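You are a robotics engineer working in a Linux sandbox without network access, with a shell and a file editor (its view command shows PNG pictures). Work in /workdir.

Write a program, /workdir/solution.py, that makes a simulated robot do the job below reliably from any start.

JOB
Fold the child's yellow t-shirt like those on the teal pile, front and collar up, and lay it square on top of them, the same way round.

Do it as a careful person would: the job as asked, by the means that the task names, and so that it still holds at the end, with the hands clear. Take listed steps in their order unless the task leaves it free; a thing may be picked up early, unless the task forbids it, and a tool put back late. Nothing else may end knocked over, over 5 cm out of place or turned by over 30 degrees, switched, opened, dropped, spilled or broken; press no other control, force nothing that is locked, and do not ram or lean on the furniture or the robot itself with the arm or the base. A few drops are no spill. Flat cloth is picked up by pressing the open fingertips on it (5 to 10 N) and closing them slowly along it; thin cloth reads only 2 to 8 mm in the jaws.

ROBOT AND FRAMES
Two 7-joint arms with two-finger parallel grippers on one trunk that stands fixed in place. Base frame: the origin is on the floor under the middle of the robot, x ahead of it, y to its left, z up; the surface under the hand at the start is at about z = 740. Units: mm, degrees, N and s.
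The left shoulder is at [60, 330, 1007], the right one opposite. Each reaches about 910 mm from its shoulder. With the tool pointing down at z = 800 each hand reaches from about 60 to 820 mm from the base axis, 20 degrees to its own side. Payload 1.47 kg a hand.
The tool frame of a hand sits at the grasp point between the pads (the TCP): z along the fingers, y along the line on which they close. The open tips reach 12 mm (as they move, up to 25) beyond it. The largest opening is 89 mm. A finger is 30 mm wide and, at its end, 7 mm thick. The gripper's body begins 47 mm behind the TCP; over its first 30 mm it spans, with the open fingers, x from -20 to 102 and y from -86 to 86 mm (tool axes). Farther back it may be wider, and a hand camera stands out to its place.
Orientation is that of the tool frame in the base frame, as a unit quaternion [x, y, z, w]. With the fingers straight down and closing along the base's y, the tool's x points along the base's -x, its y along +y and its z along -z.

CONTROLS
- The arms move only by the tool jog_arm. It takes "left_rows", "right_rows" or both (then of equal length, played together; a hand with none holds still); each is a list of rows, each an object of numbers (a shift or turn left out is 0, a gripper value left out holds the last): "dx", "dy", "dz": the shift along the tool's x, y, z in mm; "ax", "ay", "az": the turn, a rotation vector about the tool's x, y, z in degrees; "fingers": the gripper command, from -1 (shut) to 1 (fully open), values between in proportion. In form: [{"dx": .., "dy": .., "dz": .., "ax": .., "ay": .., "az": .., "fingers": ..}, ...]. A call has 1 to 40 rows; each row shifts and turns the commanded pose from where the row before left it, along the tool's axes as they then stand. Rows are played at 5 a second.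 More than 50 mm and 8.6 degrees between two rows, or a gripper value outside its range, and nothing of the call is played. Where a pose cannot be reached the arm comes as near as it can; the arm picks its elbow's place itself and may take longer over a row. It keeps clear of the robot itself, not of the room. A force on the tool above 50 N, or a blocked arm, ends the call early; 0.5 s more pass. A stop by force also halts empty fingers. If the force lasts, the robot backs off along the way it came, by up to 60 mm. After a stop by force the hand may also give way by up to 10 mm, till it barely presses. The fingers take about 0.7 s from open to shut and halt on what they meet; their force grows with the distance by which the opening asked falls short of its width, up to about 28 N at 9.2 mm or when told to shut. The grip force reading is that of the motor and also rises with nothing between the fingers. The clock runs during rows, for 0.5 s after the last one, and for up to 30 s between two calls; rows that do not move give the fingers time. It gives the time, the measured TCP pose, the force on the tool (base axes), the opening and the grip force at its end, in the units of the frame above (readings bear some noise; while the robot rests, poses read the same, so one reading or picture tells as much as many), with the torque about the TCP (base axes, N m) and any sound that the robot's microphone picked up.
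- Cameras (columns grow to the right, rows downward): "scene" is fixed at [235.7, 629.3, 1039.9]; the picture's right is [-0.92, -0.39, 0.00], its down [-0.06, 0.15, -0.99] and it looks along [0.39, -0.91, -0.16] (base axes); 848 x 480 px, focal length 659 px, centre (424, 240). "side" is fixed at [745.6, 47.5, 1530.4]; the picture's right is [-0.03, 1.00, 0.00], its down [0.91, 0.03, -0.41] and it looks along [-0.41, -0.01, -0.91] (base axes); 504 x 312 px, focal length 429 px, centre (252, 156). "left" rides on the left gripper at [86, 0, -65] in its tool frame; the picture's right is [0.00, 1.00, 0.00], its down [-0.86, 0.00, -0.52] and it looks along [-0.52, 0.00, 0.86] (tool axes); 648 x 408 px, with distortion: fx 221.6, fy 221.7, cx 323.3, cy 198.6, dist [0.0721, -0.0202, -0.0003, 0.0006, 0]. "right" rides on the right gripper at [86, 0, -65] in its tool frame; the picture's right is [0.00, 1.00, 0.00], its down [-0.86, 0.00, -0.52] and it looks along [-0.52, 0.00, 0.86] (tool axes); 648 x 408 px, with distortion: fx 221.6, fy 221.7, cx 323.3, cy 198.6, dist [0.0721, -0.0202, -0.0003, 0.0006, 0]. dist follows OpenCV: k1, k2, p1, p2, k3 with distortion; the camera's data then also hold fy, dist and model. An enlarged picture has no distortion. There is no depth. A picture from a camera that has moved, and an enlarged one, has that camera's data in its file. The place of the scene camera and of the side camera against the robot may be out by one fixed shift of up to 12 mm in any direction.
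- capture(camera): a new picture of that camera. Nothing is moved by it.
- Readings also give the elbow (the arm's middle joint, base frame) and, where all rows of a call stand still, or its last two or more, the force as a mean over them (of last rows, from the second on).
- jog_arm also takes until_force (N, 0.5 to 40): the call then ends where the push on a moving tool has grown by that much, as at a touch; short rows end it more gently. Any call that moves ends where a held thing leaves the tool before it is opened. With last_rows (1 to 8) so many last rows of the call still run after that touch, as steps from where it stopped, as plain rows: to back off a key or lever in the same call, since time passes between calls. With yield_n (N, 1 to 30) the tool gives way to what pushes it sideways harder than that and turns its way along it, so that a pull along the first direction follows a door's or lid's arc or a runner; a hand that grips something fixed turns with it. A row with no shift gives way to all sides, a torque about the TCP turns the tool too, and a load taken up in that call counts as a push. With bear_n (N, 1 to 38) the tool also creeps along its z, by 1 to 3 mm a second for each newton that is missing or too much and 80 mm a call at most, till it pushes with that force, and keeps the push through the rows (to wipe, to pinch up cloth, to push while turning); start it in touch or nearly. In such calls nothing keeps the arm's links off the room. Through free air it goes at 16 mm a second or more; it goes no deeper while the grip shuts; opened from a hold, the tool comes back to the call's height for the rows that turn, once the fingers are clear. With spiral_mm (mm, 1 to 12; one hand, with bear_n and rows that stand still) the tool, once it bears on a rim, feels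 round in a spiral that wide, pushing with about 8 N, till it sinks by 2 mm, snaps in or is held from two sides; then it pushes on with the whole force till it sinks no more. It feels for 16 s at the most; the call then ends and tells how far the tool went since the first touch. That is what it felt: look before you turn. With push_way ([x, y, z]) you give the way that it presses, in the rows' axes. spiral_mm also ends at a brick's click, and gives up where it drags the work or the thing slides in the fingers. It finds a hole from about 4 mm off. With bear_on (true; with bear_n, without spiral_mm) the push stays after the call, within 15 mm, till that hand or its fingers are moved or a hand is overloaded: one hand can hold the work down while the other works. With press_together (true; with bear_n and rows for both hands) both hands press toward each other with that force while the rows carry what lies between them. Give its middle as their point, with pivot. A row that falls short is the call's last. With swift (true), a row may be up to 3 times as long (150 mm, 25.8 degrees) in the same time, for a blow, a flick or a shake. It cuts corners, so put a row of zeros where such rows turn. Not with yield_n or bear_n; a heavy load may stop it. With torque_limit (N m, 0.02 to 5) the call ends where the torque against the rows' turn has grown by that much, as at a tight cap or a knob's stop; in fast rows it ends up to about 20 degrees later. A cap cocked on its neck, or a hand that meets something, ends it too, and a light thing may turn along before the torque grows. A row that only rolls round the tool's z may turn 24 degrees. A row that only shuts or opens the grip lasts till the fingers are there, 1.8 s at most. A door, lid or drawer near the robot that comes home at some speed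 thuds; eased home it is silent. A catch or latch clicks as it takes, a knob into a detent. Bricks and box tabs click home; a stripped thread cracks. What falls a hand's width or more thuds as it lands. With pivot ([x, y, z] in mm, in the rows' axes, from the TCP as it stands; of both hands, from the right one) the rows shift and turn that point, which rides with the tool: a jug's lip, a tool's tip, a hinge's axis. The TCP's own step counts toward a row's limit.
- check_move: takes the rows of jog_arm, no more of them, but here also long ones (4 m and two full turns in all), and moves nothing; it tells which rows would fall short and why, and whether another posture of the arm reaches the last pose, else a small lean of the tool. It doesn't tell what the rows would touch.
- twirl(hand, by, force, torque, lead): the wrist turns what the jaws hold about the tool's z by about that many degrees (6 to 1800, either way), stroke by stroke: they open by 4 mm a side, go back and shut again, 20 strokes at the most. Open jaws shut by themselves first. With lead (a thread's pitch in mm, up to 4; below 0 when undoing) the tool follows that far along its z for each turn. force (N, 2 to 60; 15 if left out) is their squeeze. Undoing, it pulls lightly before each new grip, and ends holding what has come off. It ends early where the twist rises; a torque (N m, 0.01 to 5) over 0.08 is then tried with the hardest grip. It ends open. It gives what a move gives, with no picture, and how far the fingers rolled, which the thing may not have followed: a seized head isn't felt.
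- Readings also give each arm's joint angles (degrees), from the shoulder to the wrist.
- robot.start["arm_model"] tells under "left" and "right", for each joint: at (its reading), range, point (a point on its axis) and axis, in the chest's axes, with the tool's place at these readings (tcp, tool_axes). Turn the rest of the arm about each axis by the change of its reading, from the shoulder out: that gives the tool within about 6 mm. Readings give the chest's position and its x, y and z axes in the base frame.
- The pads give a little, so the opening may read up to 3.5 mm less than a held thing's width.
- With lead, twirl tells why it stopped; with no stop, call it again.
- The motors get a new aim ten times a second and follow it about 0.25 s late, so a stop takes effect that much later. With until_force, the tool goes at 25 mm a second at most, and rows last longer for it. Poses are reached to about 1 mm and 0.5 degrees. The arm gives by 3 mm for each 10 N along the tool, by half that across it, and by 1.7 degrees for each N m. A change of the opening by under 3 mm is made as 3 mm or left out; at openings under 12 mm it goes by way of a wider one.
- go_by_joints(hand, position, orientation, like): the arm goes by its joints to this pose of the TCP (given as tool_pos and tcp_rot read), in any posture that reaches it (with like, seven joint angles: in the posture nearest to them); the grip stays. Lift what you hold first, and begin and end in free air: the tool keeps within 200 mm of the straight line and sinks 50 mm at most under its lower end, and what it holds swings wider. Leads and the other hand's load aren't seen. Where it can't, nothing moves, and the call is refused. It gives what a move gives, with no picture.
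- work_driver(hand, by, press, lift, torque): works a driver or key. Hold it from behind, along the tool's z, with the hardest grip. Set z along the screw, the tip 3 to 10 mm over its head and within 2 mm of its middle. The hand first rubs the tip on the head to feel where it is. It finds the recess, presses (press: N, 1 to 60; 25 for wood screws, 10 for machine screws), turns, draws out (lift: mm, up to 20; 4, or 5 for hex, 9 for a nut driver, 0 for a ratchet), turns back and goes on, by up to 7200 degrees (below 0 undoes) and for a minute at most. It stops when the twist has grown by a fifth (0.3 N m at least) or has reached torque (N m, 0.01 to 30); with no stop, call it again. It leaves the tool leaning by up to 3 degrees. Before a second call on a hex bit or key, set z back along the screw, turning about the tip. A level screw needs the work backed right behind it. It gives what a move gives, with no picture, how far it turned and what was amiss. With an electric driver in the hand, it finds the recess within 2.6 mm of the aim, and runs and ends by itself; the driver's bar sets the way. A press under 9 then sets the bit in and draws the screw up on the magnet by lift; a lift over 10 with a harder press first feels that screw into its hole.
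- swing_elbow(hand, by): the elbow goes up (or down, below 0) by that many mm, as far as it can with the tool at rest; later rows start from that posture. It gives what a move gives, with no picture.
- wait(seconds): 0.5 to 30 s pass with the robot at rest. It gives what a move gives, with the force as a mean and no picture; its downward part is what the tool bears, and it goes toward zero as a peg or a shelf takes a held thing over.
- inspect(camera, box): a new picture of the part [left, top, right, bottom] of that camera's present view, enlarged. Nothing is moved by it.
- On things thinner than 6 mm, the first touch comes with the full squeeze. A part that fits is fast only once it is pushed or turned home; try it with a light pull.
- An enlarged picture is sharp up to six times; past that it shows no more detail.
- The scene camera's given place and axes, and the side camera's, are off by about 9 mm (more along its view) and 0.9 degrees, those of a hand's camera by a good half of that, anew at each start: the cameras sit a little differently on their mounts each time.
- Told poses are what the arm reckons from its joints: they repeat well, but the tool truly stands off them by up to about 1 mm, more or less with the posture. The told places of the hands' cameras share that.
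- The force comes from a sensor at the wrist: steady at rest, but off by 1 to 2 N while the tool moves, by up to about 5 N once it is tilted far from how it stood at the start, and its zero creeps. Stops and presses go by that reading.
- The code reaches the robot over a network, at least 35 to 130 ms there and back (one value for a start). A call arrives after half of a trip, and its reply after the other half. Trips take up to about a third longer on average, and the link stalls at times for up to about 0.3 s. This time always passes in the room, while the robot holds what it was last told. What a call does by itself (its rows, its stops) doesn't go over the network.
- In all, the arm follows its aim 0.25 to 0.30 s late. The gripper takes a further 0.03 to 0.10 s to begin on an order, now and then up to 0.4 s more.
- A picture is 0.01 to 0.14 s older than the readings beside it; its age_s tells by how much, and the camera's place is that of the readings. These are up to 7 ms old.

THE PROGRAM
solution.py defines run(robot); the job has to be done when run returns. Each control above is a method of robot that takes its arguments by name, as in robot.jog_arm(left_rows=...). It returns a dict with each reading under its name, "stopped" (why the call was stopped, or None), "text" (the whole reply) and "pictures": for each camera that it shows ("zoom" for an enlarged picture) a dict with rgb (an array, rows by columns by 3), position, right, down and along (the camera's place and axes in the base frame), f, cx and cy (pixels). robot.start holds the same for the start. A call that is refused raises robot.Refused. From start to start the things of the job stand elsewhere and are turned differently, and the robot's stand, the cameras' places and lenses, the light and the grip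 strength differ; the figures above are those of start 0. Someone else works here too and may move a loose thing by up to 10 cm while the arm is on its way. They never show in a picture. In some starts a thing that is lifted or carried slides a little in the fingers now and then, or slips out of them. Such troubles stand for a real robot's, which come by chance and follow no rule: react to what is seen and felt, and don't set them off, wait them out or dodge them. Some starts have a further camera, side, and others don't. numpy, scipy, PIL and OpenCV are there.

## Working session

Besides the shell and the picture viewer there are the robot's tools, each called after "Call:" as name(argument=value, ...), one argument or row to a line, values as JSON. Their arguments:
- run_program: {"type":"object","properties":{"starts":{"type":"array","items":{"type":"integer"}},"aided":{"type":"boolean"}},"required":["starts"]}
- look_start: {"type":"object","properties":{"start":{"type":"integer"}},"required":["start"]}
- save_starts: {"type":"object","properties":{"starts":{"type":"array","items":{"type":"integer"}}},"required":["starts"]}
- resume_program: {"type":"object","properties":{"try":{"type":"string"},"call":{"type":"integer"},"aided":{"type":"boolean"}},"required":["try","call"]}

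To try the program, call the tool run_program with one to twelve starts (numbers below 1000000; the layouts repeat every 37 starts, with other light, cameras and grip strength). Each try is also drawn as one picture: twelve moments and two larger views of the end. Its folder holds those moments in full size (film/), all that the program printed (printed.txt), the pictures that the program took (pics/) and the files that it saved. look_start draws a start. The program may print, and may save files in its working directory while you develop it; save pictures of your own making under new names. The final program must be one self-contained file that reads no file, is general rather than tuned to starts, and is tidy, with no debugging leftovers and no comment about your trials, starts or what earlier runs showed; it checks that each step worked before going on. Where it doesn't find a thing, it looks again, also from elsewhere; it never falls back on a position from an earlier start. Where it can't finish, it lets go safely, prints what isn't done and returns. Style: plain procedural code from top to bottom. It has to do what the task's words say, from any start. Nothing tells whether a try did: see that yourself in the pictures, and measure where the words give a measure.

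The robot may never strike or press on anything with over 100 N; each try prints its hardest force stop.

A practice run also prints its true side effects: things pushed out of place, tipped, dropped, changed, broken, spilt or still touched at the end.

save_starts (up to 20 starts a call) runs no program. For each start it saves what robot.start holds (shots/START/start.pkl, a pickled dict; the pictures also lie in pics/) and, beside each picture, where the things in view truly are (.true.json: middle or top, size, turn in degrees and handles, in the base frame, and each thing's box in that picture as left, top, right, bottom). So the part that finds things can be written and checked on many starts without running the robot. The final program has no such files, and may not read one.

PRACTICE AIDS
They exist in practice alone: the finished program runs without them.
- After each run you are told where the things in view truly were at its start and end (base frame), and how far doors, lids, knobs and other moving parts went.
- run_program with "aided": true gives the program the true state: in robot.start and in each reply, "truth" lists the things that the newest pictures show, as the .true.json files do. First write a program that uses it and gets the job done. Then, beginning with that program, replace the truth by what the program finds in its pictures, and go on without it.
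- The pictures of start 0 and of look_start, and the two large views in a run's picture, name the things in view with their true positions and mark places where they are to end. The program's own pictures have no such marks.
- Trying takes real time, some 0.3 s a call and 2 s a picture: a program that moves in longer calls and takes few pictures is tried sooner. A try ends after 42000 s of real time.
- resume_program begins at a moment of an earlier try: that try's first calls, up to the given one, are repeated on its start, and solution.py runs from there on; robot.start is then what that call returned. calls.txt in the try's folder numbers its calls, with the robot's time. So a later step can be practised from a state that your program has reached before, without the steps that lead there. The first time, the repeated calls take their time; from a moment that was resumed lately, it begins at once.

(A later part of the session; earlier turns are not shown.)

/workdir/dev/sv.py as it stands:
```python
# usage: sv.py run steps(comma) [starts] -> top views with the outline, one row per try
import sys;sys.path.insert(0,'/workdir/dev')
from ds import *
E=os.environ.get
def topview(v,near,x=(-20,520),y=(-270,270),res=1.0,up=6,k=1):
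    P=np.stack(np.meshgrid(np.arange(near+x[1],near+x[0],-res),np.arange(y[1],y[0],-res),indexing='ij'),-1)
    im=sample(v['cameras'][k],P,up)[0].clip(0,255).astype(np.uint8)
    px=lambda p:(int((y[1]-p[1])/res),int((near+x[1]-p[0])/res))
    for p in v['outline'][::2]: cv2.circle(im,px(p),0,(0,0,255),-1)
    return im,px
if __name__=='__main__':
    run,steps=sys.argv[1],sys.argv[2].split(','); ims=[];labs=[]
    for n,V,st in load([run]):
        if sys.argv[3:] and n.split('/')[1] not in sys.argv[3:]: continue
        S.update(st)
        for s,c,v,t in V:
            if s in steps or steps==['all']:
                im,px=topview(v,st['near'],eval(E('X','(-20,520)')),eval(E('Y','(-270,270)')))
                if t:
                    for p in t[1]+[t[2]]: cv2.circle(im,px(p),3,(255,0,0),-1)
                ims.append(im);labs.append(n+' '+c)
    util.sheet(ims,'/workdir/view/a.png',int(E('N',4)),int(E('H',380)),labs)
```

View /workdir/view/a.png

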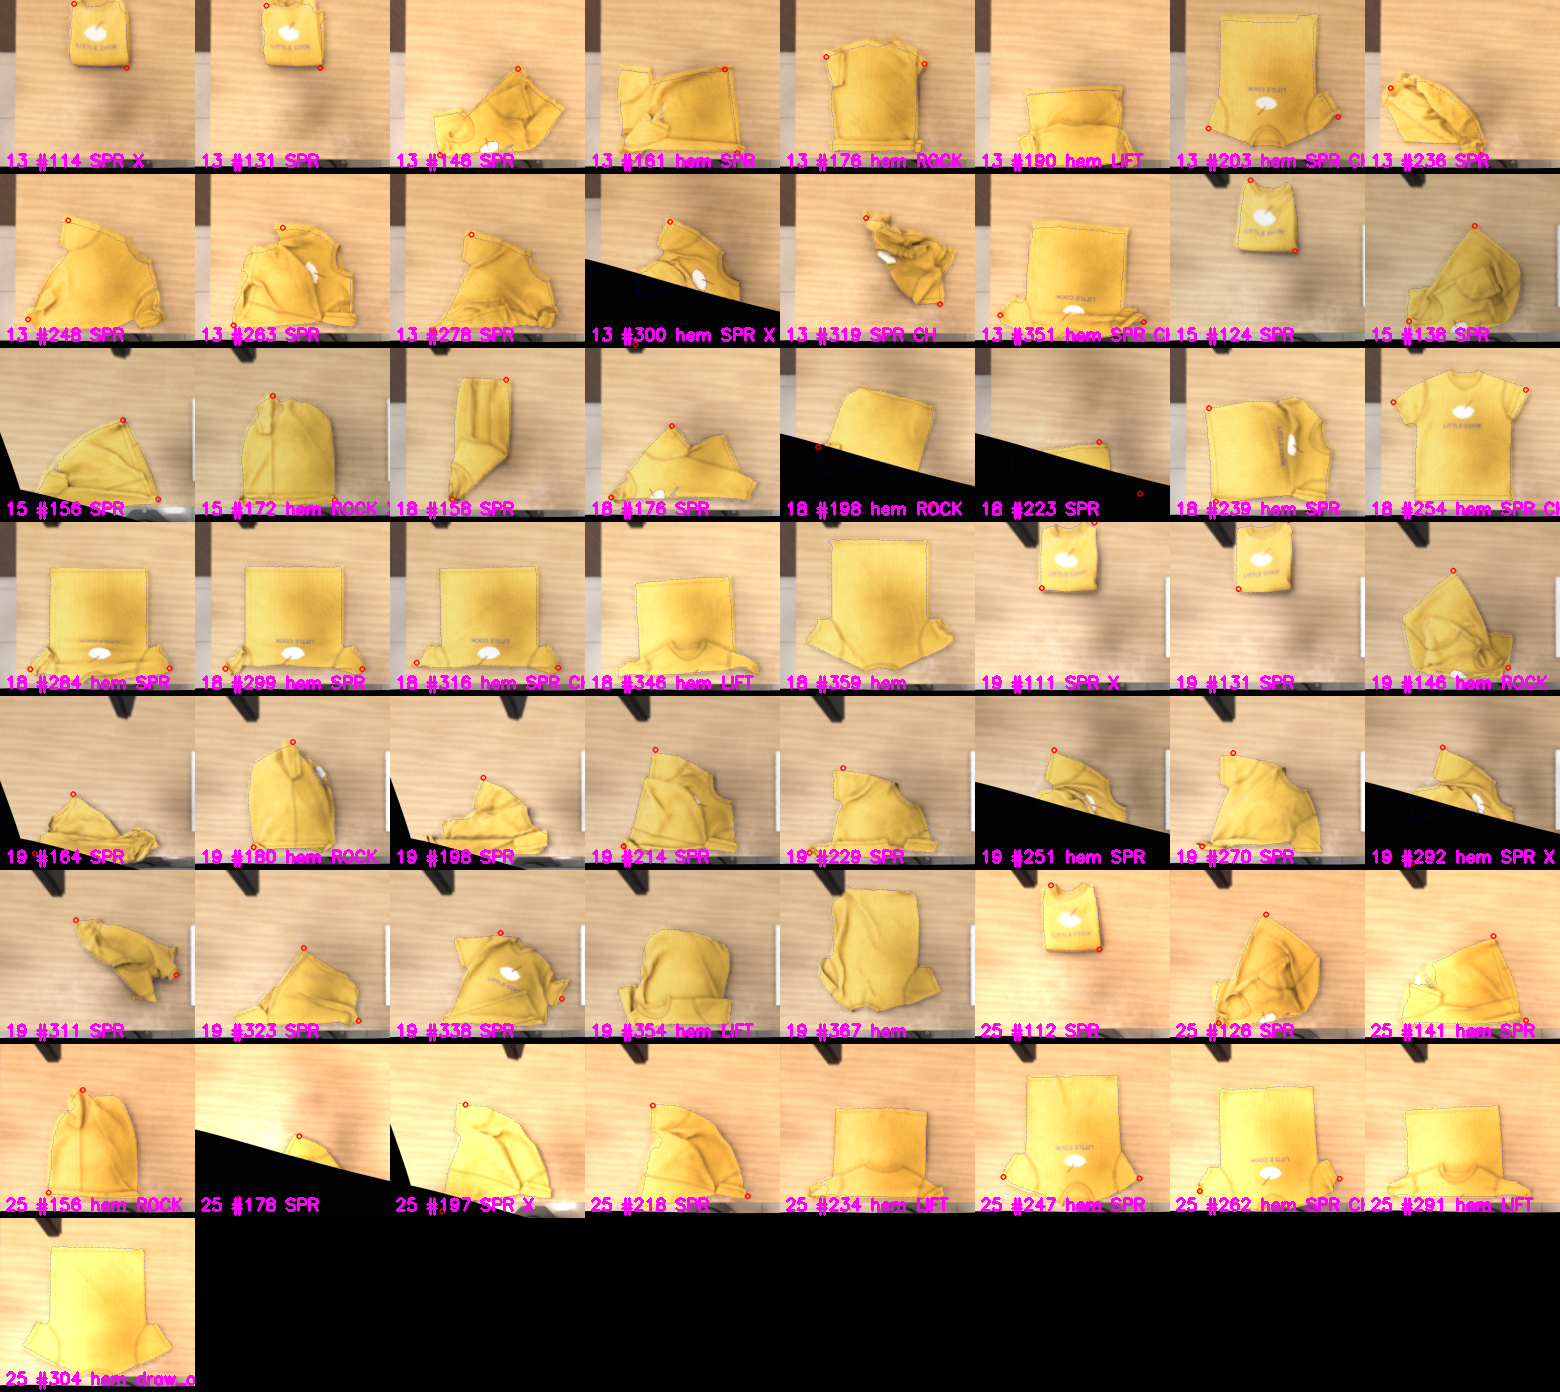

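```bash
cd /workdir && grep -h -o "stopped in row [0-9]* ([a-z ]*): [^;]*" runs/019_start*/log.txt | sed 's/row [0-9]*//' | sort | uniq -c; for s in 13 19; do grep -n -B3 -A2 "stopped in row.*: [^;]*[0-9] N\|stopped in row.*limit\|stopped in row.*too" runs/019_start$s/log.txt | grep -v "capture\|TRUE" | cut -c1-380; done; echo; tail -22 runs/019_start16/log.txt | grep -v "withdraw\|TRUE\|capture" | cut -c1-300;  grep -h "!!" runs/019_start*/log.txt | sed -E 's/[0-9.]+//g' | sort | uniq -c | cut -c1-200; grep -B3 "edge is out of reach" runs/019_start16/log.txt | head -4 | cut -c1-300
```

```text
     62 stopped in  (left hand): the force on the tool changed by as much as was asked
      1 stopped in  (left hand): the force on the tool passed its limit at 50 N (the readings are from after the stop) (hand on the robot's body)
      1 stopped in  (left hand): the force on the tool passed its limit at 55 N (the readings are from after the stop) (hand on the robot's body)
      1 stopped in  (left hand): the held thing left the tool
     60 stopped in  (right hand): the force on the tool changed by as much as was asked
      4 stopped in  (right hand): the held thing left the tool
10-#8 t=7.8 jog_arm ['gauge', 'prepare'] L [329.8, 108.6, 782.1] w88.7 F[0.0, 0.1, 0.0] q42,-3 
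12-#10 t=9.2 jog_arm ['gauge', 'prepare'] L [329.6, 108.6, 778.3] w30.0 F[0.0, 0.1, 0.3] q42,-3 
13:#11 t=11.1 jog_arm ['gauge', 'prepare'] L [329.5, 108.6, 764.8] w30.0 F[-0.1, 0.1, 1.1] q42,-2 stopped in row 7 (left hand): the force on the tool changed by as much as was asked; the commanded pose now lies on the row's line, as far along as the tool got
14-#12 t=13.9 jog_arm ['withdraw', 'gauge'] L [343.8, 150.6, 1154.8] w88.7 F[0.2, -0.1, -0.1] q41,-6 
15-gauge left True True [[-1.4 0.029 -4.2], [0.004 -0.000 -0.004]] 740.8
--
22-#17 t=19.1 jog_arm ['gauge', 'prepare'] R [329.7, -312.1, 778.9] w30.0 F[-0.2, -0.2, 0.0] q32,-34 
23:#18 t=21.0 jog_arm ['gauge', 'prepare'] R [329.7, -312.3, 764.9] w30.0 F[0.0, -0.2, 1.2] q34,-35 stopped in row 6 (right hand): the force on the tool changed by as much as was asked; the commanded pose now lies on the row's line, as far along as the tool got
24-#19 t=24.0 jog_arm ['withdraw', 'gauge'] R [345.8, -150.1, 1155.8] w88.7 F[0.1, 0.0, 0.0] q45,-9 
25-gauge right True True [[5.1 4.9 4.8], [0.006 -0.000 -0.006]] 741.0
--
55-#30 t=40.6 jog_arm ['pinch', 'hang_by'] L [410.1, -7.8, 781.0] w29.6 F[0.0, -0.4, -0.1] q14,30 R [523.4, -199.1, 780.9] w29.6 F[0.5, 0.0, 0.1] q12,4 
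56-#31 t=57.2 jog_arm ['pinch', 'hang_by'] L [411.3, -8.7, 767.7] w2.5 F[0.7, -1.8, 6.2] q15,29 R [525.5, -197.3, 767.0] w2.5 F[-0.8, 0.2, 7.3] q12,4 
57-#32 t=60.2 jog_arm ['hang_by', 'spread'] L [409.9, 108.0, 1201.6] w2.5 F[0.2, -0.2, -0.4] q3,26 R [410.3, -112.4, 1202.5] w2.5 F[-0.3, 0.0, -0.1] q18,13 
58:#33 t=66.7 jog_arm ['hang_by', 'spread'] L [410.3, 244.3, 1205.2] w2.5 F[-0.2, -2.4, -0.1] q-2,12 R [410.7, -245.6, 1205.2] w2.5 F[0.0, 2.2, -0.4] q11,2 stopped in row 16 (right hand): the force on the tool changed by as much as was asked; the commanded pose now lies on the row's line, as far along as the tool got
59-#34 t=68.2 jog_arm ['faces_robot', 'spread'] L [410.6, 248.1, 1209.7] w2.5 F[-0.9, -1.4, -0.8] q-4,-2 R [411.1, -249.1, 1209.6] w2.5 F[-0.1, 1.5, 0.0] q9,-12 
--
196-= edge_distance 4.5
197-#119 t=230.1 jog_arm ['pinch', 'hang_by'] L [705.8, 66.4, 779.7] w29.6 F[0.0, -0.4, 0.1] q21,2 R [515.0, -89.6, 781.6] w30.0 F[0.2, -0.1, 0.4] q29,-2 
198-#120 t=239.7 jog_arm ['pinch', 'hang_by'] L [706.1, 64.9, 768.6] w3.2 F[-2.3, -1.6, 7.7] q21,2 R [517.8, -88.2, 772.8] w6.5 F[1.1, 1.1, 7.3] q29,-1 
199:#121 t=241.1 jog_arm ['hang_by', 'spread'] L [660.9, 75.4, 860.7] w3.2 F[-0.5, -0.4, 0.4] q23,1 R [500.6, -93.7, 860.4] w0.0 F[0.0, -0.3, -0.3] q29,-1 stopped in row 3 (right hand): the held thing left the tool; the commanded pose is now the measured one
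200-PRINT Setback in flatten: the cloth slipped from the fingers.
201-STEP set_down
--
224-#136 t=274.6 jog_arm ['pinch', 'hang_by'] L [697.4, 73.1, 781.6] w36.5 F[-0.3, -0.6, 0.4] q22,-0 R [520.7, -81.4, 782.0] w35.9 F[-0.1, -0.5, 0.3] q29,-1 
225-#137 t=284.4 jog_arm ['pinch', 'hang_by'] L [698.3, 70.3, 770.8] w4.0 F[-2.0, -2.3, 6.7] q22,0 R [522.8, -77.9, 773.2] w7.2 F[2.9, 1.4, 6.6] q29,-1 
226-#138 t=287.8 jog_arm ['hang_by', 'spread'] L [408.2, 113.5, 1199.7] w3.6 F[-0.1, -0.9, -0.4] q32,0 R [412.5, -112.6, 1201.1] w3.2 F[-0.3, 0.1, -0.3] q29,3 
227:#139 t=289.2 jog_arm ['hang_by', 'spread'] L [409.0, 123.0, 1199.5] w3.6 F[-0.4, -2.8, -0.1] q31,-0 R [412.7, -121.0, 1201.9] w3.2 F[-0.1, 2.1, -0.4] q28,2 stopped in row 2 (right hand): the force on the tool changed by as much as was asked; the commanded pose now lies on the row's line, as far along as the tool got
228-#140 t=294.3 jog_arm ['spread', 'flatten'] L [249.3, 118.6, 773.4] w3.6 F[0.0, -1.6, 0.8] q37,12 R [251.2, -118.6, 773.8] w3.2 F[1.2, 1.3, 4.4] q35,15 
229-#141 t=296.5 jog_arm ['let_go', 'spread'] L [249.1, 135.0, 813.6] w34.0 F[-0.2, -0.5, -0.3] q40,7 R [250.4, -135.0, 811.3] w34.0 F[0.2, -0.4, -0.1] q36,12 
--
247-#151 t=315.2 jog_arm ['pinch', 'hang_by'] L [228.7, 150.2, 781.1] w29.6 F[-0.3, -0.5, 0.6] q36,15 R [501.1, -96.4, 781.4] w30.0 F[0.2, -0.3, -0.3] q20,8 
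248-#152 t=325.3 jog_arm ['pinch', 'hang_by'] L [230.6, 148.3, 768.3] w6.8 F[1.1, -1.4, 7.3] q35,15 R [500.7, -94.8, 766.8] w2.5 F[-1.7, 0.8, 6.7] q21,8 
249-#153 t=328.3 jog_arm ['hang_by', 'spread'] L [408.7, 179.0, 1202.4] w3.6 F[-0.4, -1.4, 0.1] q34,-8 R [409.3, -184.3, 1200.4] w2.5 F[-0.2, 0.4, -0.1] q14,7 
250:#154 t=329.8 jog_arm ['hang_by', 'spread'] L [409.8, 191.7, 1202.9] w3.6 F[-0.3, -3.1, 0.2] q33,-9 R [410.0, -195.2, 1201.4] w2.5 F[-0.2, 2.3, 0.0] q14,6 stopped in row 3 (left hand): the force on the tool changed by as much as was asked; the commanded pose now lies on the row's line, as far along as the tool got
251-#155 t=334.9 jog_arm ['spread', 'flatten'] L [252.0, 190.4, 772.2] w3.6 F[0.6, -2.0, 3.4] q37,-2 R [248.1, -188.7, 773.3] w2.5 F[0.5, 1.4, 0.3] q26,16 
252-#156 t=337.1 jog_arm ['let_go', 'spread'] L [251.2, 206.9, 811.1] w33.6 F[-0.3, -0.6, 0.2] q35,-2 R [247.5, -205.1, 813.1] w33.6 F[-0.2, -0.1, 0.5] q24,13 
--
271-#166 t=356.4 jog_arm ['pinch', 'hang_by'] L [495.0, -141.0, 780.6] w29.6 F[-0.8, -0.2, 0.5] q42,7 R [229.3, -179.7, 781.3] w29.6 F[0.0, 0.0, 0.1] q35,10 
272-#167 t=366.2 jog_arm ['pinch', 'hang_by'] L [495.0, -143.5, 767.0] w2.5 F[-2.4, -0.6, 7.3] q42,8 R [231.2, -178.3, 769.4] w6.1 F[1.2, 0.5, 7.0] q35,10 
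273-#168 t=369.2 jog_arm ['hang_by', 'spread'] L [411.9, 132.6, 1201.2] w2.5 F[0.0, -1.5, -0.3] q31,-2 R [411.1, -131.1, 1200.3] w3.2 F[0.2, 0.3, 0.0] q42,-10 
274:#169 t=370.6 jog_arm ['hang_by', 'spread'] L [412.2, 142.1, 1202.3] w2.5 F[-0.5, -2.9, 0.1] q31,-2 R [410.2, -139.5, 1201.0] w3.2 F[0.0, 1.8, -0.1] q41,-11 stopped in row 2 (left hand): the force on the tool changed by as much as was asked; the commanded pose now lies on the row's line, as far along as the tool got
275-#170 t=375.8 jog_arm ['spread', 'flatten'] L [250.2, 135.5, 772.9] w2.5 F[-0.3, -1.3, 0.9] q37,10 R [251.5, -137.0, 774.3] w3.2 F[1.0, 0.7, 4.5] q47,-3 
276-#171 t=378.0 jog_arm ['let_go', 'spread'] L [249.9, 151.2, 812.6] w33.6 F[-0.5, -0.7, 0.2] q39,5 R [250.7, -153.4, 812.1] w34.0 F[-0.1, 0.1, 0.2] q45,-3 
--
294-#180 t=393.2 jog_arm ['pinch', 'hang_by'] L [542.4, 159.4, 781.0] w30.0 F[-0.5, -0.3, 0.6] q10,10 R [521.3, -140.5, 782.1] w30.0 F[0.0, 0.1, 0.4] q10,13 
295-#181 t=403.2 jog_arm ['pinch', 'hang_by'] L [543.5, 157.8, 768.2] w4.0 F[-1.0, -1.8, 6.9] q10,9 R [522.8, -140.5, 769.0] w5.1 F[0.6, 1.6, 6.4] q10,12 
296-#182 t=406.8 jog_arm ['hang_by', 'spread'] L [410.3, 147.2, 1200.1] w4.0 F[-0.5, -0.4, 0.2] q12,14 R [411.7, -148.9, 1201.6] w3.2 F[-0.1, 0.1, -0.1] q9,15 
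297:#183 t=408.7 jog_arm ['hang_by', 'spread'] L [410.1, 169.5, 1201.1] w4.0 F[-0.3, -3.2, 0.2] q11,12 R [411.0, -170.4, 1202.1] w3.2 F[-0.2, 2.4, -0.1] q8,13 stopped in row 4 (right hand): the force on the tool changed by as much as was asked; the commanded pose now lies on the row's line, as far along as the tool got
298-#184 t=417.3 jog_arm ['spread', 'flatten'] L [273.9, 165.6, 772.2] w4.0 F[-0.9, -1.9, 1.5] q91,-65 R [277.5, -164.6, 771.3] w3.2 F[-0.4, 1.3, 1.2] q88,-61 
299-#185 t=419.5 jog_arm ['let_go', 'spread'] L [273.1, 181.5, 812.2] w34.0 F[-0.5, -0.6, 0.5] q81,-55 R [277.1, -181.3, 811.5] w33.6 F[0.0, -0.2, 0.0] q78,-52 
--
340-#207 t=471.6 jog_arm ['pinch', 'hang_by'] L [308.7, 190.9, 781.2] w29.6 F[-0.4, -0.7, 0.3] q-3,37 R [346.4, -223.5, 781.1] w30.0 F[0.1, -0.2, 0.1] q5,17 
341-#208 t=486.0 jog_arm ['pinch', 'hang_by'] L [310.2, 189.0, 768.6] w6.1 F[0.1, -1.1, 5.2] q-5,38 R [348.9, -223.3, 767.5] w2.5 F[-0.7, 1.0, 7.3] q4,17 
342-#209 t=489.6 jog_arm ['hang_by', 'spread'] L [411.2, 190.2, 1202.0] w3.2 F[-0.8, -0.5, 0.1] q-6,22 R [410.6, -188.6, 1202.2] w2.5 F[-0.1, 0.2, -0.2] q4,15 
343:#210 t=492.0 jog_arm ['hang_by', 'spread'] L [410.1, 222.1, 1202.5] w3.2 F[-0.6, -2.7, 0.0] q-7,18 R [409.9, -221.4, 1203.9] w2.5 F[0.1, 2.1, -0.2] q2,12 stopped in row 5 (right hand): the force on the tool changed by as much as was asked; the commanded pose now lies on the row's line, as far along as the tool got
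344-#211 t=493.4 jog_arm ['faces_robot', 'spread'] L [410.4, 226.2, 1210.1] w3.2 F[-1.7, -1.5, -0.5] q-8,4 R [410.3, -225.5, 1209.5] w2.5 F[0.0, 0.8, -0.2] q0,-2 
--
363-= edge_distance -0.500
364-#223 t=520.6 jog_arm ['pinch', 'hang_by'] L [237.1, -65.7, 781.1] w30.0 F[-0.5, -0.4, 0.1] q39,26 R [664.8, -72.9, 780.8] w29.6 F[0.1, 0.0, 0.7] q23,0 
365-#224 t=525.6 jog_arm ['pinch', 'hang_by'] L [239.6, -68.9, 767.8] w2.5 F[0.6, -0.4, 6.8] q41,24 R [667.2, -70.8, 773.3] w1.5 F[-2.0, -0.5, 7.3] q23,1 
366:#225 t=529.0 jog_arm ['hang_by', 'change_hands'] L [412.8, 191.4, 1200.2] w2.5 F[-0.8, -0.2, -0.4] q27,-4 R [411.3, -190.0, 1202.4] w0.0 F[-0.2, -0.2, 0.4] q26,-3 stopped in row 13 (right hand): the held thing left the tool; the commanded pose is now the measured one
367-PRINT Setback in flatten: the cloth slipped from the fingers.
368-STEP set_down
--
391-#240 t=562.2 jog_arm ['pinch', 'hang_by'] L [430.7, 221.0, 780.2] w36.5 F[-0.5, -0.5, 0.4] q11,5 R [232.5, -47.6, 781.0] w36.5 F[0.0, 0.0, 0.2] q-10,72 
392-#241 t=572.4 jog_arm ['pinch', 'hang_by'] L [432.2, 220.0, 771.3] w6.8 F[-0.3, -1.2, 5.9] q11,5 R [233.0, -46.5, 767.7] w4.0 F[1.0, -0.4, 5.1] q-23,83 
393-#242 t=575.7 jog_arm ['hang_by', 'spread'] L [409.5, 166.3, 1201.8] w6.1 F[-0.8, -0.5, -0.1] q10,12 R [413.0, -166.9, 1204.3] w4.0 F[0.0, 0.3, -0.2] q-2,22 
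394:#243 t=578.3 jog_arm ['hang_by', 'spread'] L [409.1, 204.3, 1203.4] w6.5 F[-0.6, -2.6, -0.2] q8,9 R [410.8, -204.2, 1204.8] w4.0 F[0.1, 2.2, -0.1] q-3,18 stopped in row 5 (right hand): the force on the tool changed by as much as was asked; the commanded pose now lies on the row's line, as far along as the tool got
395-#244 t=583.5 jog_arm ['spread', 'flatten'] L [249.9, 199.6, 772.8] w6.5 F[-0.2, -1.4, 1.8] q22,18 R [249.3, -200.0, 772.9] w4.0 F[0.2, 1.2, 0.5] q15,29 
396-#245 t=585.9 jog_arm ['let_go', 'spread'] L [249.5, 215.7, 812.9] w33.6 F[-0.5, -0.5, 0.2] q21,15 R [249.3, -216.6, 813.5] w33.6 F[-0.1, 0.0, 0.1] q14,24 
--
412-#253 t=602.7 jog_arm ['pinch', 'hang_by'] L [254.3, 227.8, 782.0] w30.0 F[-0.6, -0.4, 0.3] q28,-1 R [573.3, 98.8, 781.4] w30.0 F[0.1, 0.0, 0.3] q37,5 
413-#254 t=612.9 jog_arm ['pinch', 'hang_by'] L [255.2, 227.3, 769.3] w2.9 F[0.0, -0.1, 7.1] q28,-1 R [573.3, 100.4, 766.9] w2.9 F[-1.8, -0.1, 7.7] q37,5 
414-#255 t=616.9 jog_arm ['hang_by', 'spread'] L [410.1, 169.4, 1200.9] w2.1 F[-0.9, -0.6, 0.1] q42,-14 R [410.2, -172.2, 1200.8] w2.5 F[0.0, 0.1, -0.1] q28,-3 
415:#256 t=619.2 jog_arm ['hang_by', 'spread'] L [409.7, 202.2, 1202.0] w2.5 F[-0.7, -2.5, 0.2] q41,-16 R [410.5, -205.5, 1202.1] w2.5 F[-0.1, 1.8, 0.0] q26,-6 stopped in row 5 (right hand): the force on the tool changed by as much as was asked; the commanded pose now lies on the row's line, as far along as the tool got
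416-#257 t=624.2 jog_arm ['spread', 'flatten'] L [249.7, 199.2, 773.6] w2.5 F[-0.4, -1.5, 1.0] q41,-10 R [250.0, -198.6, 773.5] w2.5 F[0.4, 0.9, 1.2] q34,1 
417-#258 t=627.2 jog_arm ['let_go', 'spread'] L [250.9, 214.3, 813.2] w34.0 F[-0.9, -0.4, 0.3] q38,-10 R [248.9, -214.5, 812.6] w33.6 F[-0.1, -0.1, 0.0] q31,0 
--
435-#268 t=647.1 jog_arm ['pinch', 'hang_by'] L [235.9, 192.9, 780.9] w29.6 F[-1.0, -0.3, 0.5] q34,6 R [545.3, 35.7, 780.6] w29.6 F[0.3, -0.2, 0.0] q31,7 
436-#269 t=661.5 jog_arm ['pinch', 'hang_by'] L [238.0, 190.9, 766.7] w2.5 F[0.3, -1.3, 6.9] q33,7 R [544.9, 39.0, 768.7] w6.5 F[-1.0, 0.3, 7.2] q31,7 
437-#270 t=665.3 jog_arm ['hang_by', 'spread'] L [409.4, 171.6, 1201.6] w2.5 F[-0.7, -0.9, 0.2] q38,-12 R [411.4, -170.8, 1201.5] w3.6 F[0.0, 0.1, -0.4] q23,1 
438:#271 t=667.5 jog_arm ['hang_by', 'spread'] L [410.4, 202.2, 1203.5] w2.5 F[-0.6, -2.4, 0.2] q37,-13 R [411.4, -201.3, 1203.1] w3.6 F[-0.2, 2.0, -0.3] q21,-1 stopped in row 4 (right hand): the force on the tool changed by as much as was asked; the commanded pose now lies on the row's line, as far along as the tool got
439-#272 t=672.6 jog_arm ['spread', 'flatten'] L [249.6, 200.2, 772.0] w2.5 F[-0.5, -1.7, 0.7] q39,-6 R [250.6, -194.5, 774.5] w3.6 F[1.6, 0.9, 5.7] q29,9 
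440-#273 t=674.8 jog_arm ['let_go', 'spread'] L [250.4, 215.3, 812.1] w34.4 F[-0.5, -0.5, 0.6] q36,-7 R [249.6, -211.3, 812.6] w34.4 F[0.1, -0.5, 0.0] q28,5 
--
458-#283 t=695.3 jog_arm ['pinch', 'hang_by'] L [223.2, 172.5, 781.7] w30.0 F[-0.7, -0.4, 0.6] q36,12 R [524.1, 54.7, 781.1] w29.6 F[-0.6, -0.1, -0.2] q33,8 
459-#284 t=704.5 jog_arm ['pinch', 'hang_by'] L [224.3, 171.7, 766.0] w3.6 F[0.2, -0.5, 5.3] q36,12 R [526.2, 57.2, 767.0] w2.9 F[-2.3, -0.6, 8.1] q33,8 
460-#285 t=708.3 jog_arm ['hang_by', 'spread'] L [409.6, 161.3, 1202.4] w3.6 F[-0.8, -0.9, 0.0] q39,-11 R [408.3, -162.5, 1201.1] w2.9 F[-0.1, 0.5, -0.2] q24,2 
461:#286 t=710.3 jog_arm ['hang_by', 'spread'] L [409.6, 184.3, 1202.3] w3.6 F[-0.6, -2.8, 0.0] q38,-12 R [409.4, -184.6, 1201.8] w2.9 F[0.0, 2.4, -0.1] q23,0 stopped in row 4 (left hand): the force on the tool changed by as much as was asked; the commanded pose now lies on the row's line, as far along as the tool got
462-#287 t=715.3 jog_arm ['spread', 'flatten'] L [251.1, 180.2, 771.9] w3.6 F[-0.4, -2.1, 0.3] q42,-5 R [246.9, -180.3, 773.6] w2.9 F[0.3, 1.7, 0.3] q31,10 
463-#288 t=717.5 jog_arm ['let_go', 'spread'] L [252.0, 195.8, 812.1] w34.0 F[-0.8, -0.3, 0.4] q39,-6 R [247.5, -196.6, 813.5] w33.6 F[0.1, -0.2, 0.2] q31,6 
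--
491-= edge_distance 9.5
492-#306 t=747.9 jog_arm ['pinch', 'hang_by'] L [165.6, 155.6, 780.7] w30.0 F[-0.5, -0.6, 0.5] q74,-27 R [570.1, 41.2, 781.0] w29.6 F[0.0, -0.2, 0.1] q32,5 
493:#307 t=751.3 jog_arm ['pinch', 'hang_by'] L [166.1, 154.5, 765.2] w9.1 F[-1.5, -0.6, 6.6] q74,-27 R [570.3, 42.8, 767.7] w10.1 F[-0.4, -0.3, 2.2] q32,5 stopped in row 12 (left hand): the force on the tool passed its limit at 55 N (the readings are from after the stop) (hand on the robot's body); the commanded pose is now the measured one
494-#308 t=754.3 jog_arm ['hang_by', 'spread'] L [408.9, 190.0, 1206.0] w0.0 F[-0.5, -0.9, 0.2] q106,-52 R [409.0, -191.8, 1203.3] w3.6 F[0.1, -0.2, -0.4] q26,-4 
495-PRINT Setback in flatten: the cloth slipped from the fingers.
--
520-#324 t=794.3 jog_arm ['pinch', 'hang_by'] L [579.7, 33.2, 780.7] w35.1 F[-0.5, -0.4, 0.3] q24,6 R [317.8, -194.3, 780.6] w35.5 F[0.1, -0.2, 0.3] q29,-2 
521-#325 t=799.6 jog_arm ['pinch', 'hang_by'] L [580.3, 30.3, 767.6] w2.9 F[-2.1, -0.6, 8.3] q25,6 R [319.1, -194.1, 766.8] w3.2 F[0.3, 0.8, 6.6] q29,-1 
< truncated lines 108-145 >
...t=287.0 jog_arm ['spread', 'flatten'] L [247.5, 126.7, 773.2] w2.3 F[0.7, -1.9, 3.4] q36,14 R [247.5, -127.1, 774.6] w3.2 F[0.2, 2.3, 2.2] q41,7 
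224-#141 t=290.0 jog_arm ['let_go', 'spread'] L [246.9, 140.9, 811.8] w34.0 F[-0.4, 0.3, 0.6] q38,9 R [247.0, -143.3, 813.2] w34.0 F[-0.7, 0.6, -0.4] q43,2 
--
243-#151 t=310.2 jog_arm ['pinch', 'hang_by'] L [564.2, 27.2, 781.0] w29.7 F[-0.2, 0.4, 0.6] q26,5 R [253.0, -148.0, 781.3] w30.4 F[-0.6, 0.4, -0.2] q34,12 
244-#152 t=320.1 jog_arm ['pinch', 'hang_by'] L [564.8, 25.2, 767.1] w4.4 F[-2.0, -0.5, 6.9] q26,5 R [254.9, -146.9, 768.5] w3.7 F[-0.8, 1.2, 7.2] q34,12 
245-#153 t=323.1 jog_arm ['hang_by', 'spread'] L [407.1, 179.7, 1200.3] w2.3 F[-0.3, -0.1, -0.2] q21,2 R [406.9, -176.8, 1203.1] w3.2 F[-0.2, 0.5, -0.4] q37,-10 
246:#154 t=324.9 jog_arm ['hang_by', 'spread'] L [407.9, 198.4, 1201.4] w2.3 F[-0.6, -2.3, -0.1] q20,0 R [406.6, -195.2, 1203.4] w3.7 F[-0.2, 2.8, -0.2] q36,-11 stopped in row 3 (right hand): the force on the tool changed by as much as was asked; the commanded pose now lies on the row's line, as far along as the tool got
247-#155 t=332.8 jog_arm ['spread', 'flatten'] L [273.1, 192.9, 773.0] w2.3 F[-0.5, -2.0, 0.6] q79,-59 R [271.4, -195.1, 772.2] w3.7 F[-0.7, 2.4, 1.2] q83,-64 
248-#156 t=335.0 jog_arm ['let_go', 'spread'] L [274.1, 209.6, 812.3] w33.6 F[-0.1, 0.2, 0.4] q71,-52 R [273.3, -211.8, 812.8] w33.6 F[-0.4, 0.4, -0.6] q74,-55 
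--
271-#170 t=362.9 jog_arm ['pinch', 'hang_by'] L [214.9, 203.9, 781.1] w29.7 F[-0.1, -0.1, 0.8] q61,-37 R [403.8, 81.0, 780.8] w29.9 F[-0.4, 0.2, -0.2] q35,16 
272-#171 t=372.5 jog_arm ['pinch', 'hang_by'] L [216.5, 203.4, 767.1] w4.4 F[1.1, -0.8, 5.6] q60,-38 R [403.9, 83.8, 766.9] w4.8 F[-2.3, 0.8, 7.1] q35,16 
273-#172 t=375.7 jog_arm ['hang_by', 'spread'] L [407.0, 108.8, 1202.4] w2.8 F[-0.2, 0.1, 0.1] q103,-57 R [404.9, -111.0, 1202.6] w2.3 F[-0.3, 0.5, -0.5] q22,9 
274:#173 t=377.8 jog_arm ['hang_by', 'spread'] L [406.6, 134.8, 1202.5] w2.8 F[0.2, -1.8, 0.3] q100,-53 R [405.7, -137.4, 1202.5] w2.3 F[-0.5, 2.5, -0.4] q21,7 stopped in row 4 (right hand): the force on the tool changed by as much as was asked; the commanded pose now lies on the row's line, as far along as the tool got
275-#174 t=383.1 jog_arm ['spread', 'flatten'] L [246.1, 131.0, 773.6] w2.8 F[-0.1, -1.1, 0.9] q163,-104 R [246.2, -133.5, 774.2] w2.3 F[-0.2, 1.7, 0.2] q31,19 
276-#175 t=385.3 jog_arm ['let_go', 'spread'] L [245.9, 147.0, 813.7] w34.0 F[-0.1, 0.2, 0.5] q168,-114 R [245.7, -148.6, 814.2] w33.6 F[-0.7, 0.6, -0.4] q32,16 
--
295-#185 t=407.7 jog_arm ['pinch', 'hang_by'] L [243.7, 123.5, 780.6] w29.9 F[-0.7, 0.2, 0.5] q34,17 R [550.4, 7.5, 781.4] w29.7 F[-0.4, 0.3, 0.2] q30,5 
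296-#186 t=417.6 jog_arm ['pinch', 'hang_by'] L [244.9, 122.4, 767.5] w6.0 F[-1.3, 0.7, 8.2] q33,18 R [552.4, 9.6, 770.0] w5.5 F[-2.6, -0.3, 7.4] q30,5 
297-#187 t=421.4 jog_arm ['hang_by', 'spread'] L [407.9, 163.8, 1202.1] w5.3 F[-0.4, -0.3, 0.2] q36,-9 R [408.0, -161.2, 1201.2] w3.7 F[-0.6, 0.4, -0.5] q26,0 
298:#188 t=423.7 jog_arm ['hang_by', 'spread'] L [408.7, 194.9, 1203.2] w5.5 F[0.0, -2.2, 0.1] q35,-10 R [407.9, -193.1, 1202.2] w3.7 F[-0.6, 2.5, -0.2] q24,-2 stopped in row 5 (right hand): the force on the tool changed by as much as was asked; the commanded pose now lies on the row's line, as far along as the tool got
299-#189 t=431.4 jog_arm ['spread', 'flatten'] L [270.6, 188.4, 773.0] w5.5 F[-0.8, -1.7, 2.0] q79,-57 R [271.4, -190.2, 773.0] w3.7 F[-1.7, 2.1, 3.1] q87,-67 
300-#190 t=434.5 jog_arm ['let_go', 'spread'] L [271.8, 205.2, 812.4] w33.6 F[0.0, 0.5, 0.7] q70,-50 R [272.9, -209.0, 813.3] w34.0 F[-0.8, 0.4, -0.3] q76,-57 
--
323-#204 t=460.2 jog_arm ['pinch', 'hang_by'] L [220.9, 174.8, 781.0] w29.7 F[-0.2, 0.5, 0.4] q36,11 R [457.2, 16.3, 780.6] w29.7 F[-0.7, 0.3, 0.1] q29,12 
324-#205 t=469.4 jog_arm ['pinch', 'hang_by'] L [222.6, 173.3, 769.7] w5.5 F[0.6, 2.1, 7.5] q36,12 R [457.4, 17.8, 766.9] w2.8 F[-1.2, 0.8, 6.5] q29,12 
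325-#206 t=472.4 jog_arm ['hang_by', 'spread'] L [407.8, 138.8, 1201.8] w2.3 F[-0.2, 0.0, 0.3] q37,-7 R [407.3, -142.0, 1201.2] w2.8 F[-0.9, 0.4, -0.3] q19,8 
326:#207 t=475.7 jog_arm ['hang_by', 'spread'] L [407.7, 196.7, 1203.4] w2.3 F[-0.5, -2.0, 0.3] q34,-10 R [408.2, -197.1, 1203.5] w2.8 F[-0.8, 2.6, -0.3] q16,4 stopped in row 7 (left hand): the force on the tool changed by as much as was asked; the commanded pose now lies on the row's line, as far along as the tool got
327-#208 t=481.1 jog_arm ['spread', 'flatten'] L [248.0, 193.1, 773.1] w2.3 F[0.3, -1.4, 1.4] q38,-3 R [249.6, -193.1, 771.6] w2.8 F[-0.6, 2.0, 0.5] q27,13 
328-#209 t=483.3 jog_arm ['let_go', 'spread'] L [248.0, 208.9, 811.8] w34.0 F[-0.3, 0.4, 0.6] q35,-3 R [249.3, -208.5, 811.8] w34.0 F[-0.7, 0.2, -0.1] q26,10 
--
346-#219 t=502.4 jog_arm ['pinch', 'hang_by'] L [240.3, 191.9, 781.3] w30.4 F[0.0, -0.1, 0.6] q33,7 R [545.3, 90.0, 781.9] w29.9 F[-1.0, 0.5, 0.0] q36,6 
347-#220 t=512.3 jog_arm ['pinch', 'hang_by'] L [241.9, 191.4, 769.2] w3.7 F[-0.9, -1.3, 7.1] q32,7 R [546.9, 92.1, 767.0] w3.9 F[-1.9, 1.5, 7.2] q36,6 
348-#221 t=516.1 jog_arm ['hang_by', 'spread'] L [408.1, 160.3, 1202.1] w3.7 F[-0.1, 0.0, 0.2] q40,-11 R [407.0, -160.1, 1200.8] w2.3 F[-1.0, 0.9, -0.2] q28,-2 
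349:#222 t=519.1 jog_arm ['hang_by', 'spread'] L [408.2, 208.7, 1203.7] w3.7 F[-0.4, -1.4, 0.4] q41,-16 R [407.4, -208.3, 1202.9] w2.3 F[-1.1, 2.5, 0.0] q26,-5 stopped in row 6 (left hand): the force on the tool changed by as much as was asked; the commanded pose now lies on the row's line, as far along as the tool got
350-#223 t=524.4 jog_arm ['spread', 'flatten'] L [248.0, 205.6, 772.5] w3.7 F[0.1, -1.0, 1.6] q40,-10 R [248.3, -205.0, 772.5] w2.3 F[-0.7, 2.3, 0.7] q32,2 
351-#224 t=526.8 jog_arm ['let_go', 'spread'] L [248.2, 221.8, 812.8] w34.0 F[-0.3, 0.1, 0.4] q39,-12 R [248.6, -220.8, 812.3] w34.0 F[-1.1, 0.5, 0.3] q30,0 
--
369-#234 t=547.9 jog_arm ['pinch', 'hang_by'] L [221.8, 220.6, 781.3] w30.4 F[-0.3, -0.2, 0.4] q62,-48 R [484.9, 114.0, 781.2] w29.7 F[-1.0, 0.9, 0.3] q39,10 
370-#235 t=557.8 jog_arm ['pinch', 'hang_by'] L [223.7, 220.1, 767.3] w4.4 F[0.5, -0.9, 6.8] q62,-49 R [484.7, 117.2, 767.0] w4.4 F[-2.3, 1.4, 6.0] q38,10 
371-#236 t=561.0 jog_arm ['hang_by', 'spread'] L [408.8, 137.6, 1201.4] w2.8 F[-0.7, 0.1, 0.5] q112,-58 R [406.0, -139.6, 1203.4] w3.7 F[-1.2, 1.0, 0.1] q29,0 
372:#237 t=563.7 jog_arm ['hang_by', 'spread'] L [408.7, 181.2, 1202.0] w2.8 F[0.0, -0.9, 0.4] q106,-53 R [406.9, -180.2, 1204.0] w3.9 F[-0.9, 2.2, -0.3] q26,-2 stopped in row 6 (right hand): the force on the tool changed by as much as was asked; the commanded pose now lies on the row's line, as far along as the tool got
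373-#238 t=569.0 jog_arm ['spread', 'flatten'] L [248.5, 176.7, 772.1] w2.8 F[0.0, -0.8, 1.2] q93,-70 R [249.2, -176.0, 771.9] w3.9 F[-0.5, 1.3, 1.0] q33,8 
374-#239 t=571.2 jog_arm ['let_go', 'spread'] L [249.2, 192.5, 812.3] w34.0 F[-0.2, 0.1, 0.5] q82,-59 R [248.9, -192.5, 812.5] w34.0 F[-1.3, 0.5, -0.2] q33,4 
--
403-#257 t=601.5 jog_arm ['pinch', 'hang_by'] L [169.8, 150.0, 781.0] w29.7 F[-0.3, 0.1, 0.8] q45,22 R [546.1, 61.6, 781.1] w29.9 F[-1.0, 0.7, -0.1] q35,5 
404-#258 t=614.0 jog_arm ['pinch', 'hang_by'] L [171.8, 149.5, 756.2] w2.1 F[-0.9, 2.5, 7.7] q44,22 R [545.9, 63.2, 767.2] w3.9 F[-2.1, 1.9, 6.5] q35,5 
405-#259 t=618.0 jog_arm ['hang_by', 'spread'] L [404.1, 191.1, 1205.1] w2.1 F[-0.1, -0.4, 0.2] q44,-17 R [407.6, -190.4, 1201.8] w3.2 F[-0.9, 1.2, -0.4] q25,-3 
406:#260 t=621.1 jog_arm ['hang_by', 'spread'] L [406.7, 240.6, 1204.6] w2.1 F[-0.4, -2.3, 0.6] q41,-20 R [408.3, -239.9, 1204.2] w3.9 F[-1.0, 3.3, -0.4] q23,-6 stopped in row 6 (right hand): the force on the tool changed by as much as was asked; the commanded pose now lies on the row's line, as far along as the tool got
407-#261 t=622.5 jog_arm ['faces_robot', 'spread'] L [407.2, 244.6, 1209.8] w2.1 F[0.3, -1.3, 0.2] q40,-31 R [408.0, -243.6, 1209.8] w2.8 F[-0.5, 2.2, -0.1] q21,-19 
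--
431-#275 t=650.4 jog_arm ['pinch', 'hang_by'] L [243.6, 211.1, 780.8] w29.7 F[-0.2, 0.5, 0.9] q31,3 R [535.2, 114.6, 781.9] w30.4 F[-0.8, 0.6, 0.1] q38,6 
432-#276 t=661.2 jog_arm ['pinch', 'hang_by'] L [243.8, 210.4, 766.0] w3.7 F[0.8, -1.3, 6.7] q31,4 R [535.0, 116.7, 767.1] w4.4 F[-2.8, 0.6, 6.5] q38,7 
433-#277 t=664.4 jog_arm ['hang_by', 'spread'] L [411.3, 151.2, 1198.8] w3.7 F[0.0, 0.0, 0.3] q41,-12 R [406.8, -152.7, 1200.2] w3.7 F[-0.4, 0.9, -1.0] q29,-2 
434:#278 t=666.2 jog_arm ['hang_by', 'spread'] L [409.9, 169.7, 1199.8] w3.7 F[-0.3, -1.9, 0.2] q40,-12 R [407.1, -171.0, 1202.2] w3.9 F[-0.9, 3.3, -0.1] q28,-3 stopped in row 3 (left hand): the force on the tool changed by as much as was asked; the commanded pose now lies on the row's line, as far along as the tool got
435-#279 t=671.3 jog_arm ['spread', 'flatten'] L [247.6, 166.5, 773.6] w3.7 F[0.2, -1.5, 2.0] q44,-4 R [248.8, -168.5, 772.5] w3.9 F[-0.5, 2.4, 0.6] q34,8 
436-#280 t=673.5 jog_arm ['let_go', 'spread'] L [247.7, 182.7, 813.4] w33.6 F[-0.4, 0.2, 0.3] q42,-5 R [248.7, -183.9, 812.5] w34.5 F[-0.8, 1.0, -0.1] q35,4 
--
464-= edge_distance 10.5
465-#298 t=703.8 jog_arm ['pinch', 'hang_by'] L [167.3, 165.3, 781.3] w29.9 F[-0.5, 0.1, 0.6] q83,-45 R [556.8, 65.2, 782.4] w29.7 F[-0.8, 0.8, 0.3] q35,5 
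466:#299 t=707.2 jog_arm ['pinch', 'hang_by'] L [167.5, 164.7, 765.2] w20.0 F[-0.4, 0.7, 1.7] q84,-46 R [556.5, 67.5, 768.1] w17.9 F[-1.3, 0.4, 2.0] q35,5 stopped in row 11 (left hand): the force on the tool passed its limit at 50 N (the readings are from after the stop) (hand on the robot's body); the commanded pose is now the measured one
467-#300 t=710.6 jog_arm ['hang_by', 'spread'] L [407.8, 191.6, 1204.7] w0.0 F[-0.4, 0.2, 0.9] q119,-51 R [407.4, -190.9, 1204.4] w2.1 F[-0.9, 0.8, -0.6] q28,-5 
468-PRINT Setback in flatten: the cloth slipped from the fingers.
--
492-#315 t=746.1 jog_arm ['pinch', 'hang_by'] L [559.6, 61.2, 781.3] w36.3 F[-0.1, 0.6, 0.4] q20,9 R [392.4, -244.3, 781.2] w36.3 F[-0.8, 0.9, 0.5] q-4,19 
493-#316 t=756.0 jog_arm ['pinch', 'hang_by'] L [560.4, 60.1, 766.8] w2.8 F[-1.4, -0.2, 7.3] q20,9 R [394.7, -243.9, 769.9] w6.9 F[-1.2, 2.6, 8.9] q-4,18 
494-#317 t=759.0 jog_arm ['hang_by', 'spread'] L [406.7, 174.8, 1200.6] w2.8 F[0.0, 0.1, 0.3] q14,8 R [408.4, -173.3, 1202.0] w6.0 F[-1.2, 1.4, -0.1] q4,17 
495:#318 t=761.2 jog_arm ['hang_by', 'spread'] L [406.9, 203.5, 1202.2] w2.8 F[0.2, -2.0, 0.5] q13,5 R [408.6, -204.4, 1202.6] w6.4 F[-1.0, 3.6, -0.5] q2,14 stopped in row 5 (right hand): the force on the tool changed by as much as was asked; the commanded pose now lies on the row's line, as far along as the tool got
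496-#319 t=766.5 jog_arm ['spread', 'flatten'] L [247.9, 199.5, 772.0] w2.8 F[0.1, -1.6, 1.3] q25,14 R [249.3, -198.3, 773.9] w6.4 F[0.5, 2.4, 3.1] q20,22 
497-#320 t=768.8 jog_arm ['let_go', 'spread'] L [248.0, 215.5, 812.1] w33.6 F[-0.2, 0.1, 0.7] q23,12 R [247.9, -214.8, 811.8] w33.6 F[-1.5, 0.8, -0.4] q18,19 
--
513-#328 t=785.0 jog_arm ['pinch', 'hang_by'] L [467.0, -40.6, 779.5] w30.4 F[-0.3, 0.4, 0.7] q42,0 R [239.4, -213.7, 781.8] w29.7 F[-0.7, 0.7, 0.2] q31,3 
514-#329 t=795.4 jog_arm ['pinch', 'hang_by'] L [468.8, -43.6, 767.1] w4.4 F[-0.9, -0.1, 6.6] q42,1 R [241.6, -211.7, 770.7] w6.0 F[1.0, 1.4, 6.8] q31,3 
515-#330 t=798.5 jog_arm ['hang_by', 'spread'] L [408.9, 138.6, 1203.2] w2.8 F[-0.3, 0.2, 0.3] q34,-5 R [409.0, -142.4, 1200.0] w3.7 F[-1.1, 0.7, -0.6] q38,-8 
516:#331 t=800.7 jog_arm ['hang_by', 'spread'] L [408.4, 165.6, 1202.9] w2.8 F[0.0, -1.7, 0.5] q33,-6 R [408.4, -168.9, 1200.5] w3.7 F[-0.9, 2.2, -0.5] q36,-9 stopped in row 4 (left hand): the force on the tool changed by as much as was asked; the commanded pose now lies on the row's line, as far along as the tool got
517-#332 t=805.7 jog_arm ['spread', 'flatten'] L [246.9, 162.5, 773.3] w2.8 F[0.3, -0.9, 1.3] q40,2 R [247.9, -162.3, 774.9] w3.7 F[0.3, 1.1, 3.0] q43,-1 
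518-#333 t=808.0 jog_arm ['let_go', 'spread'] L [247.2, 178.6, 813.0] w34.0 F[0.1, 0.0, 0.3] q38,1 R [247.9, -179.2, 813.2] w34.0 F[-0.9, 0.7, -0.4] q40,-2 
--
536-#343 t=827.5 jog_arm ['pinch', 'hang_by'] L [509.1, -55.7, 780.6] w29.7 F[-0.1, -0.1, 0.9] q31,12 R [309.4, -240.6, 781.3] w29.7 F[-0.6, 0.6, 0.0] q25,-6 
537-#344 t=837.2 jog_arm ['pinch', 'hang_by'] L [509.9, -57.9, 767.7] w5.5 F[-1.3, -0.4, 6.4] q31,11 R [311.5, -239.6, 766.7] w4.4 F[-2.0, 1.7, 9.8] q25,-6 
538-#345 t=840.2 jog_arm ['hang_by', 'spread'] L [408.1, 134.8, 1201.1] w2.8 F[-0.1, 0.1, 0.2] q21,7 R [408.8, -133.8, 1201.3] w3.7 F[-0.7, 1.0, -0.8] q36,-6 
539:#346 t=842.2 jog_arm ['hang_by', 'spread'] L [408.5, 157.3, 1202.4] w2.8 F[-0.5, -1.8, 0.4] q20,5 R [408.5, -158.3, 1203.0] w3.9 F[-1.1, 2.7, -0.3] q35,-7 stopped in row 4 (left hand): the force on the tool changed by as much as was asked; the commanded pose now lies on the row's line, as far along as the tool got
540-#347 t=847.3 jog_arm ['spread', 'flatten'] L [250.3, 152.5, 773.8] w2.8 F[1.1, -0.4, 4.9] q30,17 R [245.6, -153.6, 773.6] w3.7 F[-0.6, 1.8, -0.4] q42,1 
541-#348 t=849.5 jog_arm ['let_go', 'spread'] L [248.7, 169.4, 812.6] w34.5 F[-0.1, 0.1, 0.4] q30,14 R [245.4, -169.5, 813.4] w34.0 F[-0.8, 0.6, -0.2] q41,0 

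= shows_front False
STEP fetch
STEP pinch [flatten] [right]
#387 t=894.2 jog_arm ['pinch', 'fetch'] R [418.5, 26.3, 967.5] w39.6 F[0.0, 0.3, -0.3] q42,3 
   !! right hand out of reach, approached as far as the arm can: row 8 (row 8: the arm would meet the other arm; short by 38.0 mm and 0.0 degrees)
PRINT Setback in flatten: the edge is out of reach.
STEP set_down
= find_hem {middle: [506.5 123.2], axis: [-0.942 -0.337], width: 252.1, misfit: 7.9, length: 291.7}
= shows_front False
STEP unfold_collar
STEP pinch [flatten] [left, right]
#393 t=904.6 go_by_joints ['reset_posture', 'pinch'] R [429.4, -149.5, 1155.7] w88.7 F[-0.1, 0.1, -0.2] q20,5 
PRINT OVER
   SCENE {'name': 'yellow t-shirt', 'centre': [396.0, 43.0, 749.0], 'corners': [[321.0, 206.0, 756.0], [316.0, -203.0, 751.0], [557.0, -5.0, 743.0], [495.0, 216.0, 748.0]], 'top_z': 784.0, 'own_corners': [[546.0, 15.0, 744.0], [406.0, 178.0, 751.0], [500.0, 205.0, 752.0], [328.0, -211.0, 745.0]], 'l
wall 5555.0
      8    !! left hand out of reach, approached as far as the arm can: row  (row : the arm is stretched; short by  mm and  degrees)
      1    !! left hand out of reach, approached as far as the arm can: row  (row : the arm would meet the other arm; short by  mm and  degrees)
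     10    !! right hand out of reach, approached as far as the arm can: row  (row : the arm is stretched; short by  mm and  degrees)
      4    !! right hand out of reach, approached as far as the arm can: row  (row : the arm would meet the other arm; short by  mm and  degrees)
STEP pinch [flatten] [right]
#345 t=813.6 jog_arm ['pinch', 'fetch'] R [418.0, 25.6, 969.7] w40.3 F[0.2, 0.0, -0.1] q42,3 
   !! right hand out of reach, approached as far as the arm can: row 8 (row 8: the arm would meet the other arm; short by 40.0 mm and 0.0 degrees)
PRINT Setback in flatten: the edge is out of reach.
```

```bash
cd /workdir && rm -f view/*.png; SKIP=3 N=8 H=174 python dev/rv.py 019 16 21 23
```

```text
(no output)
```

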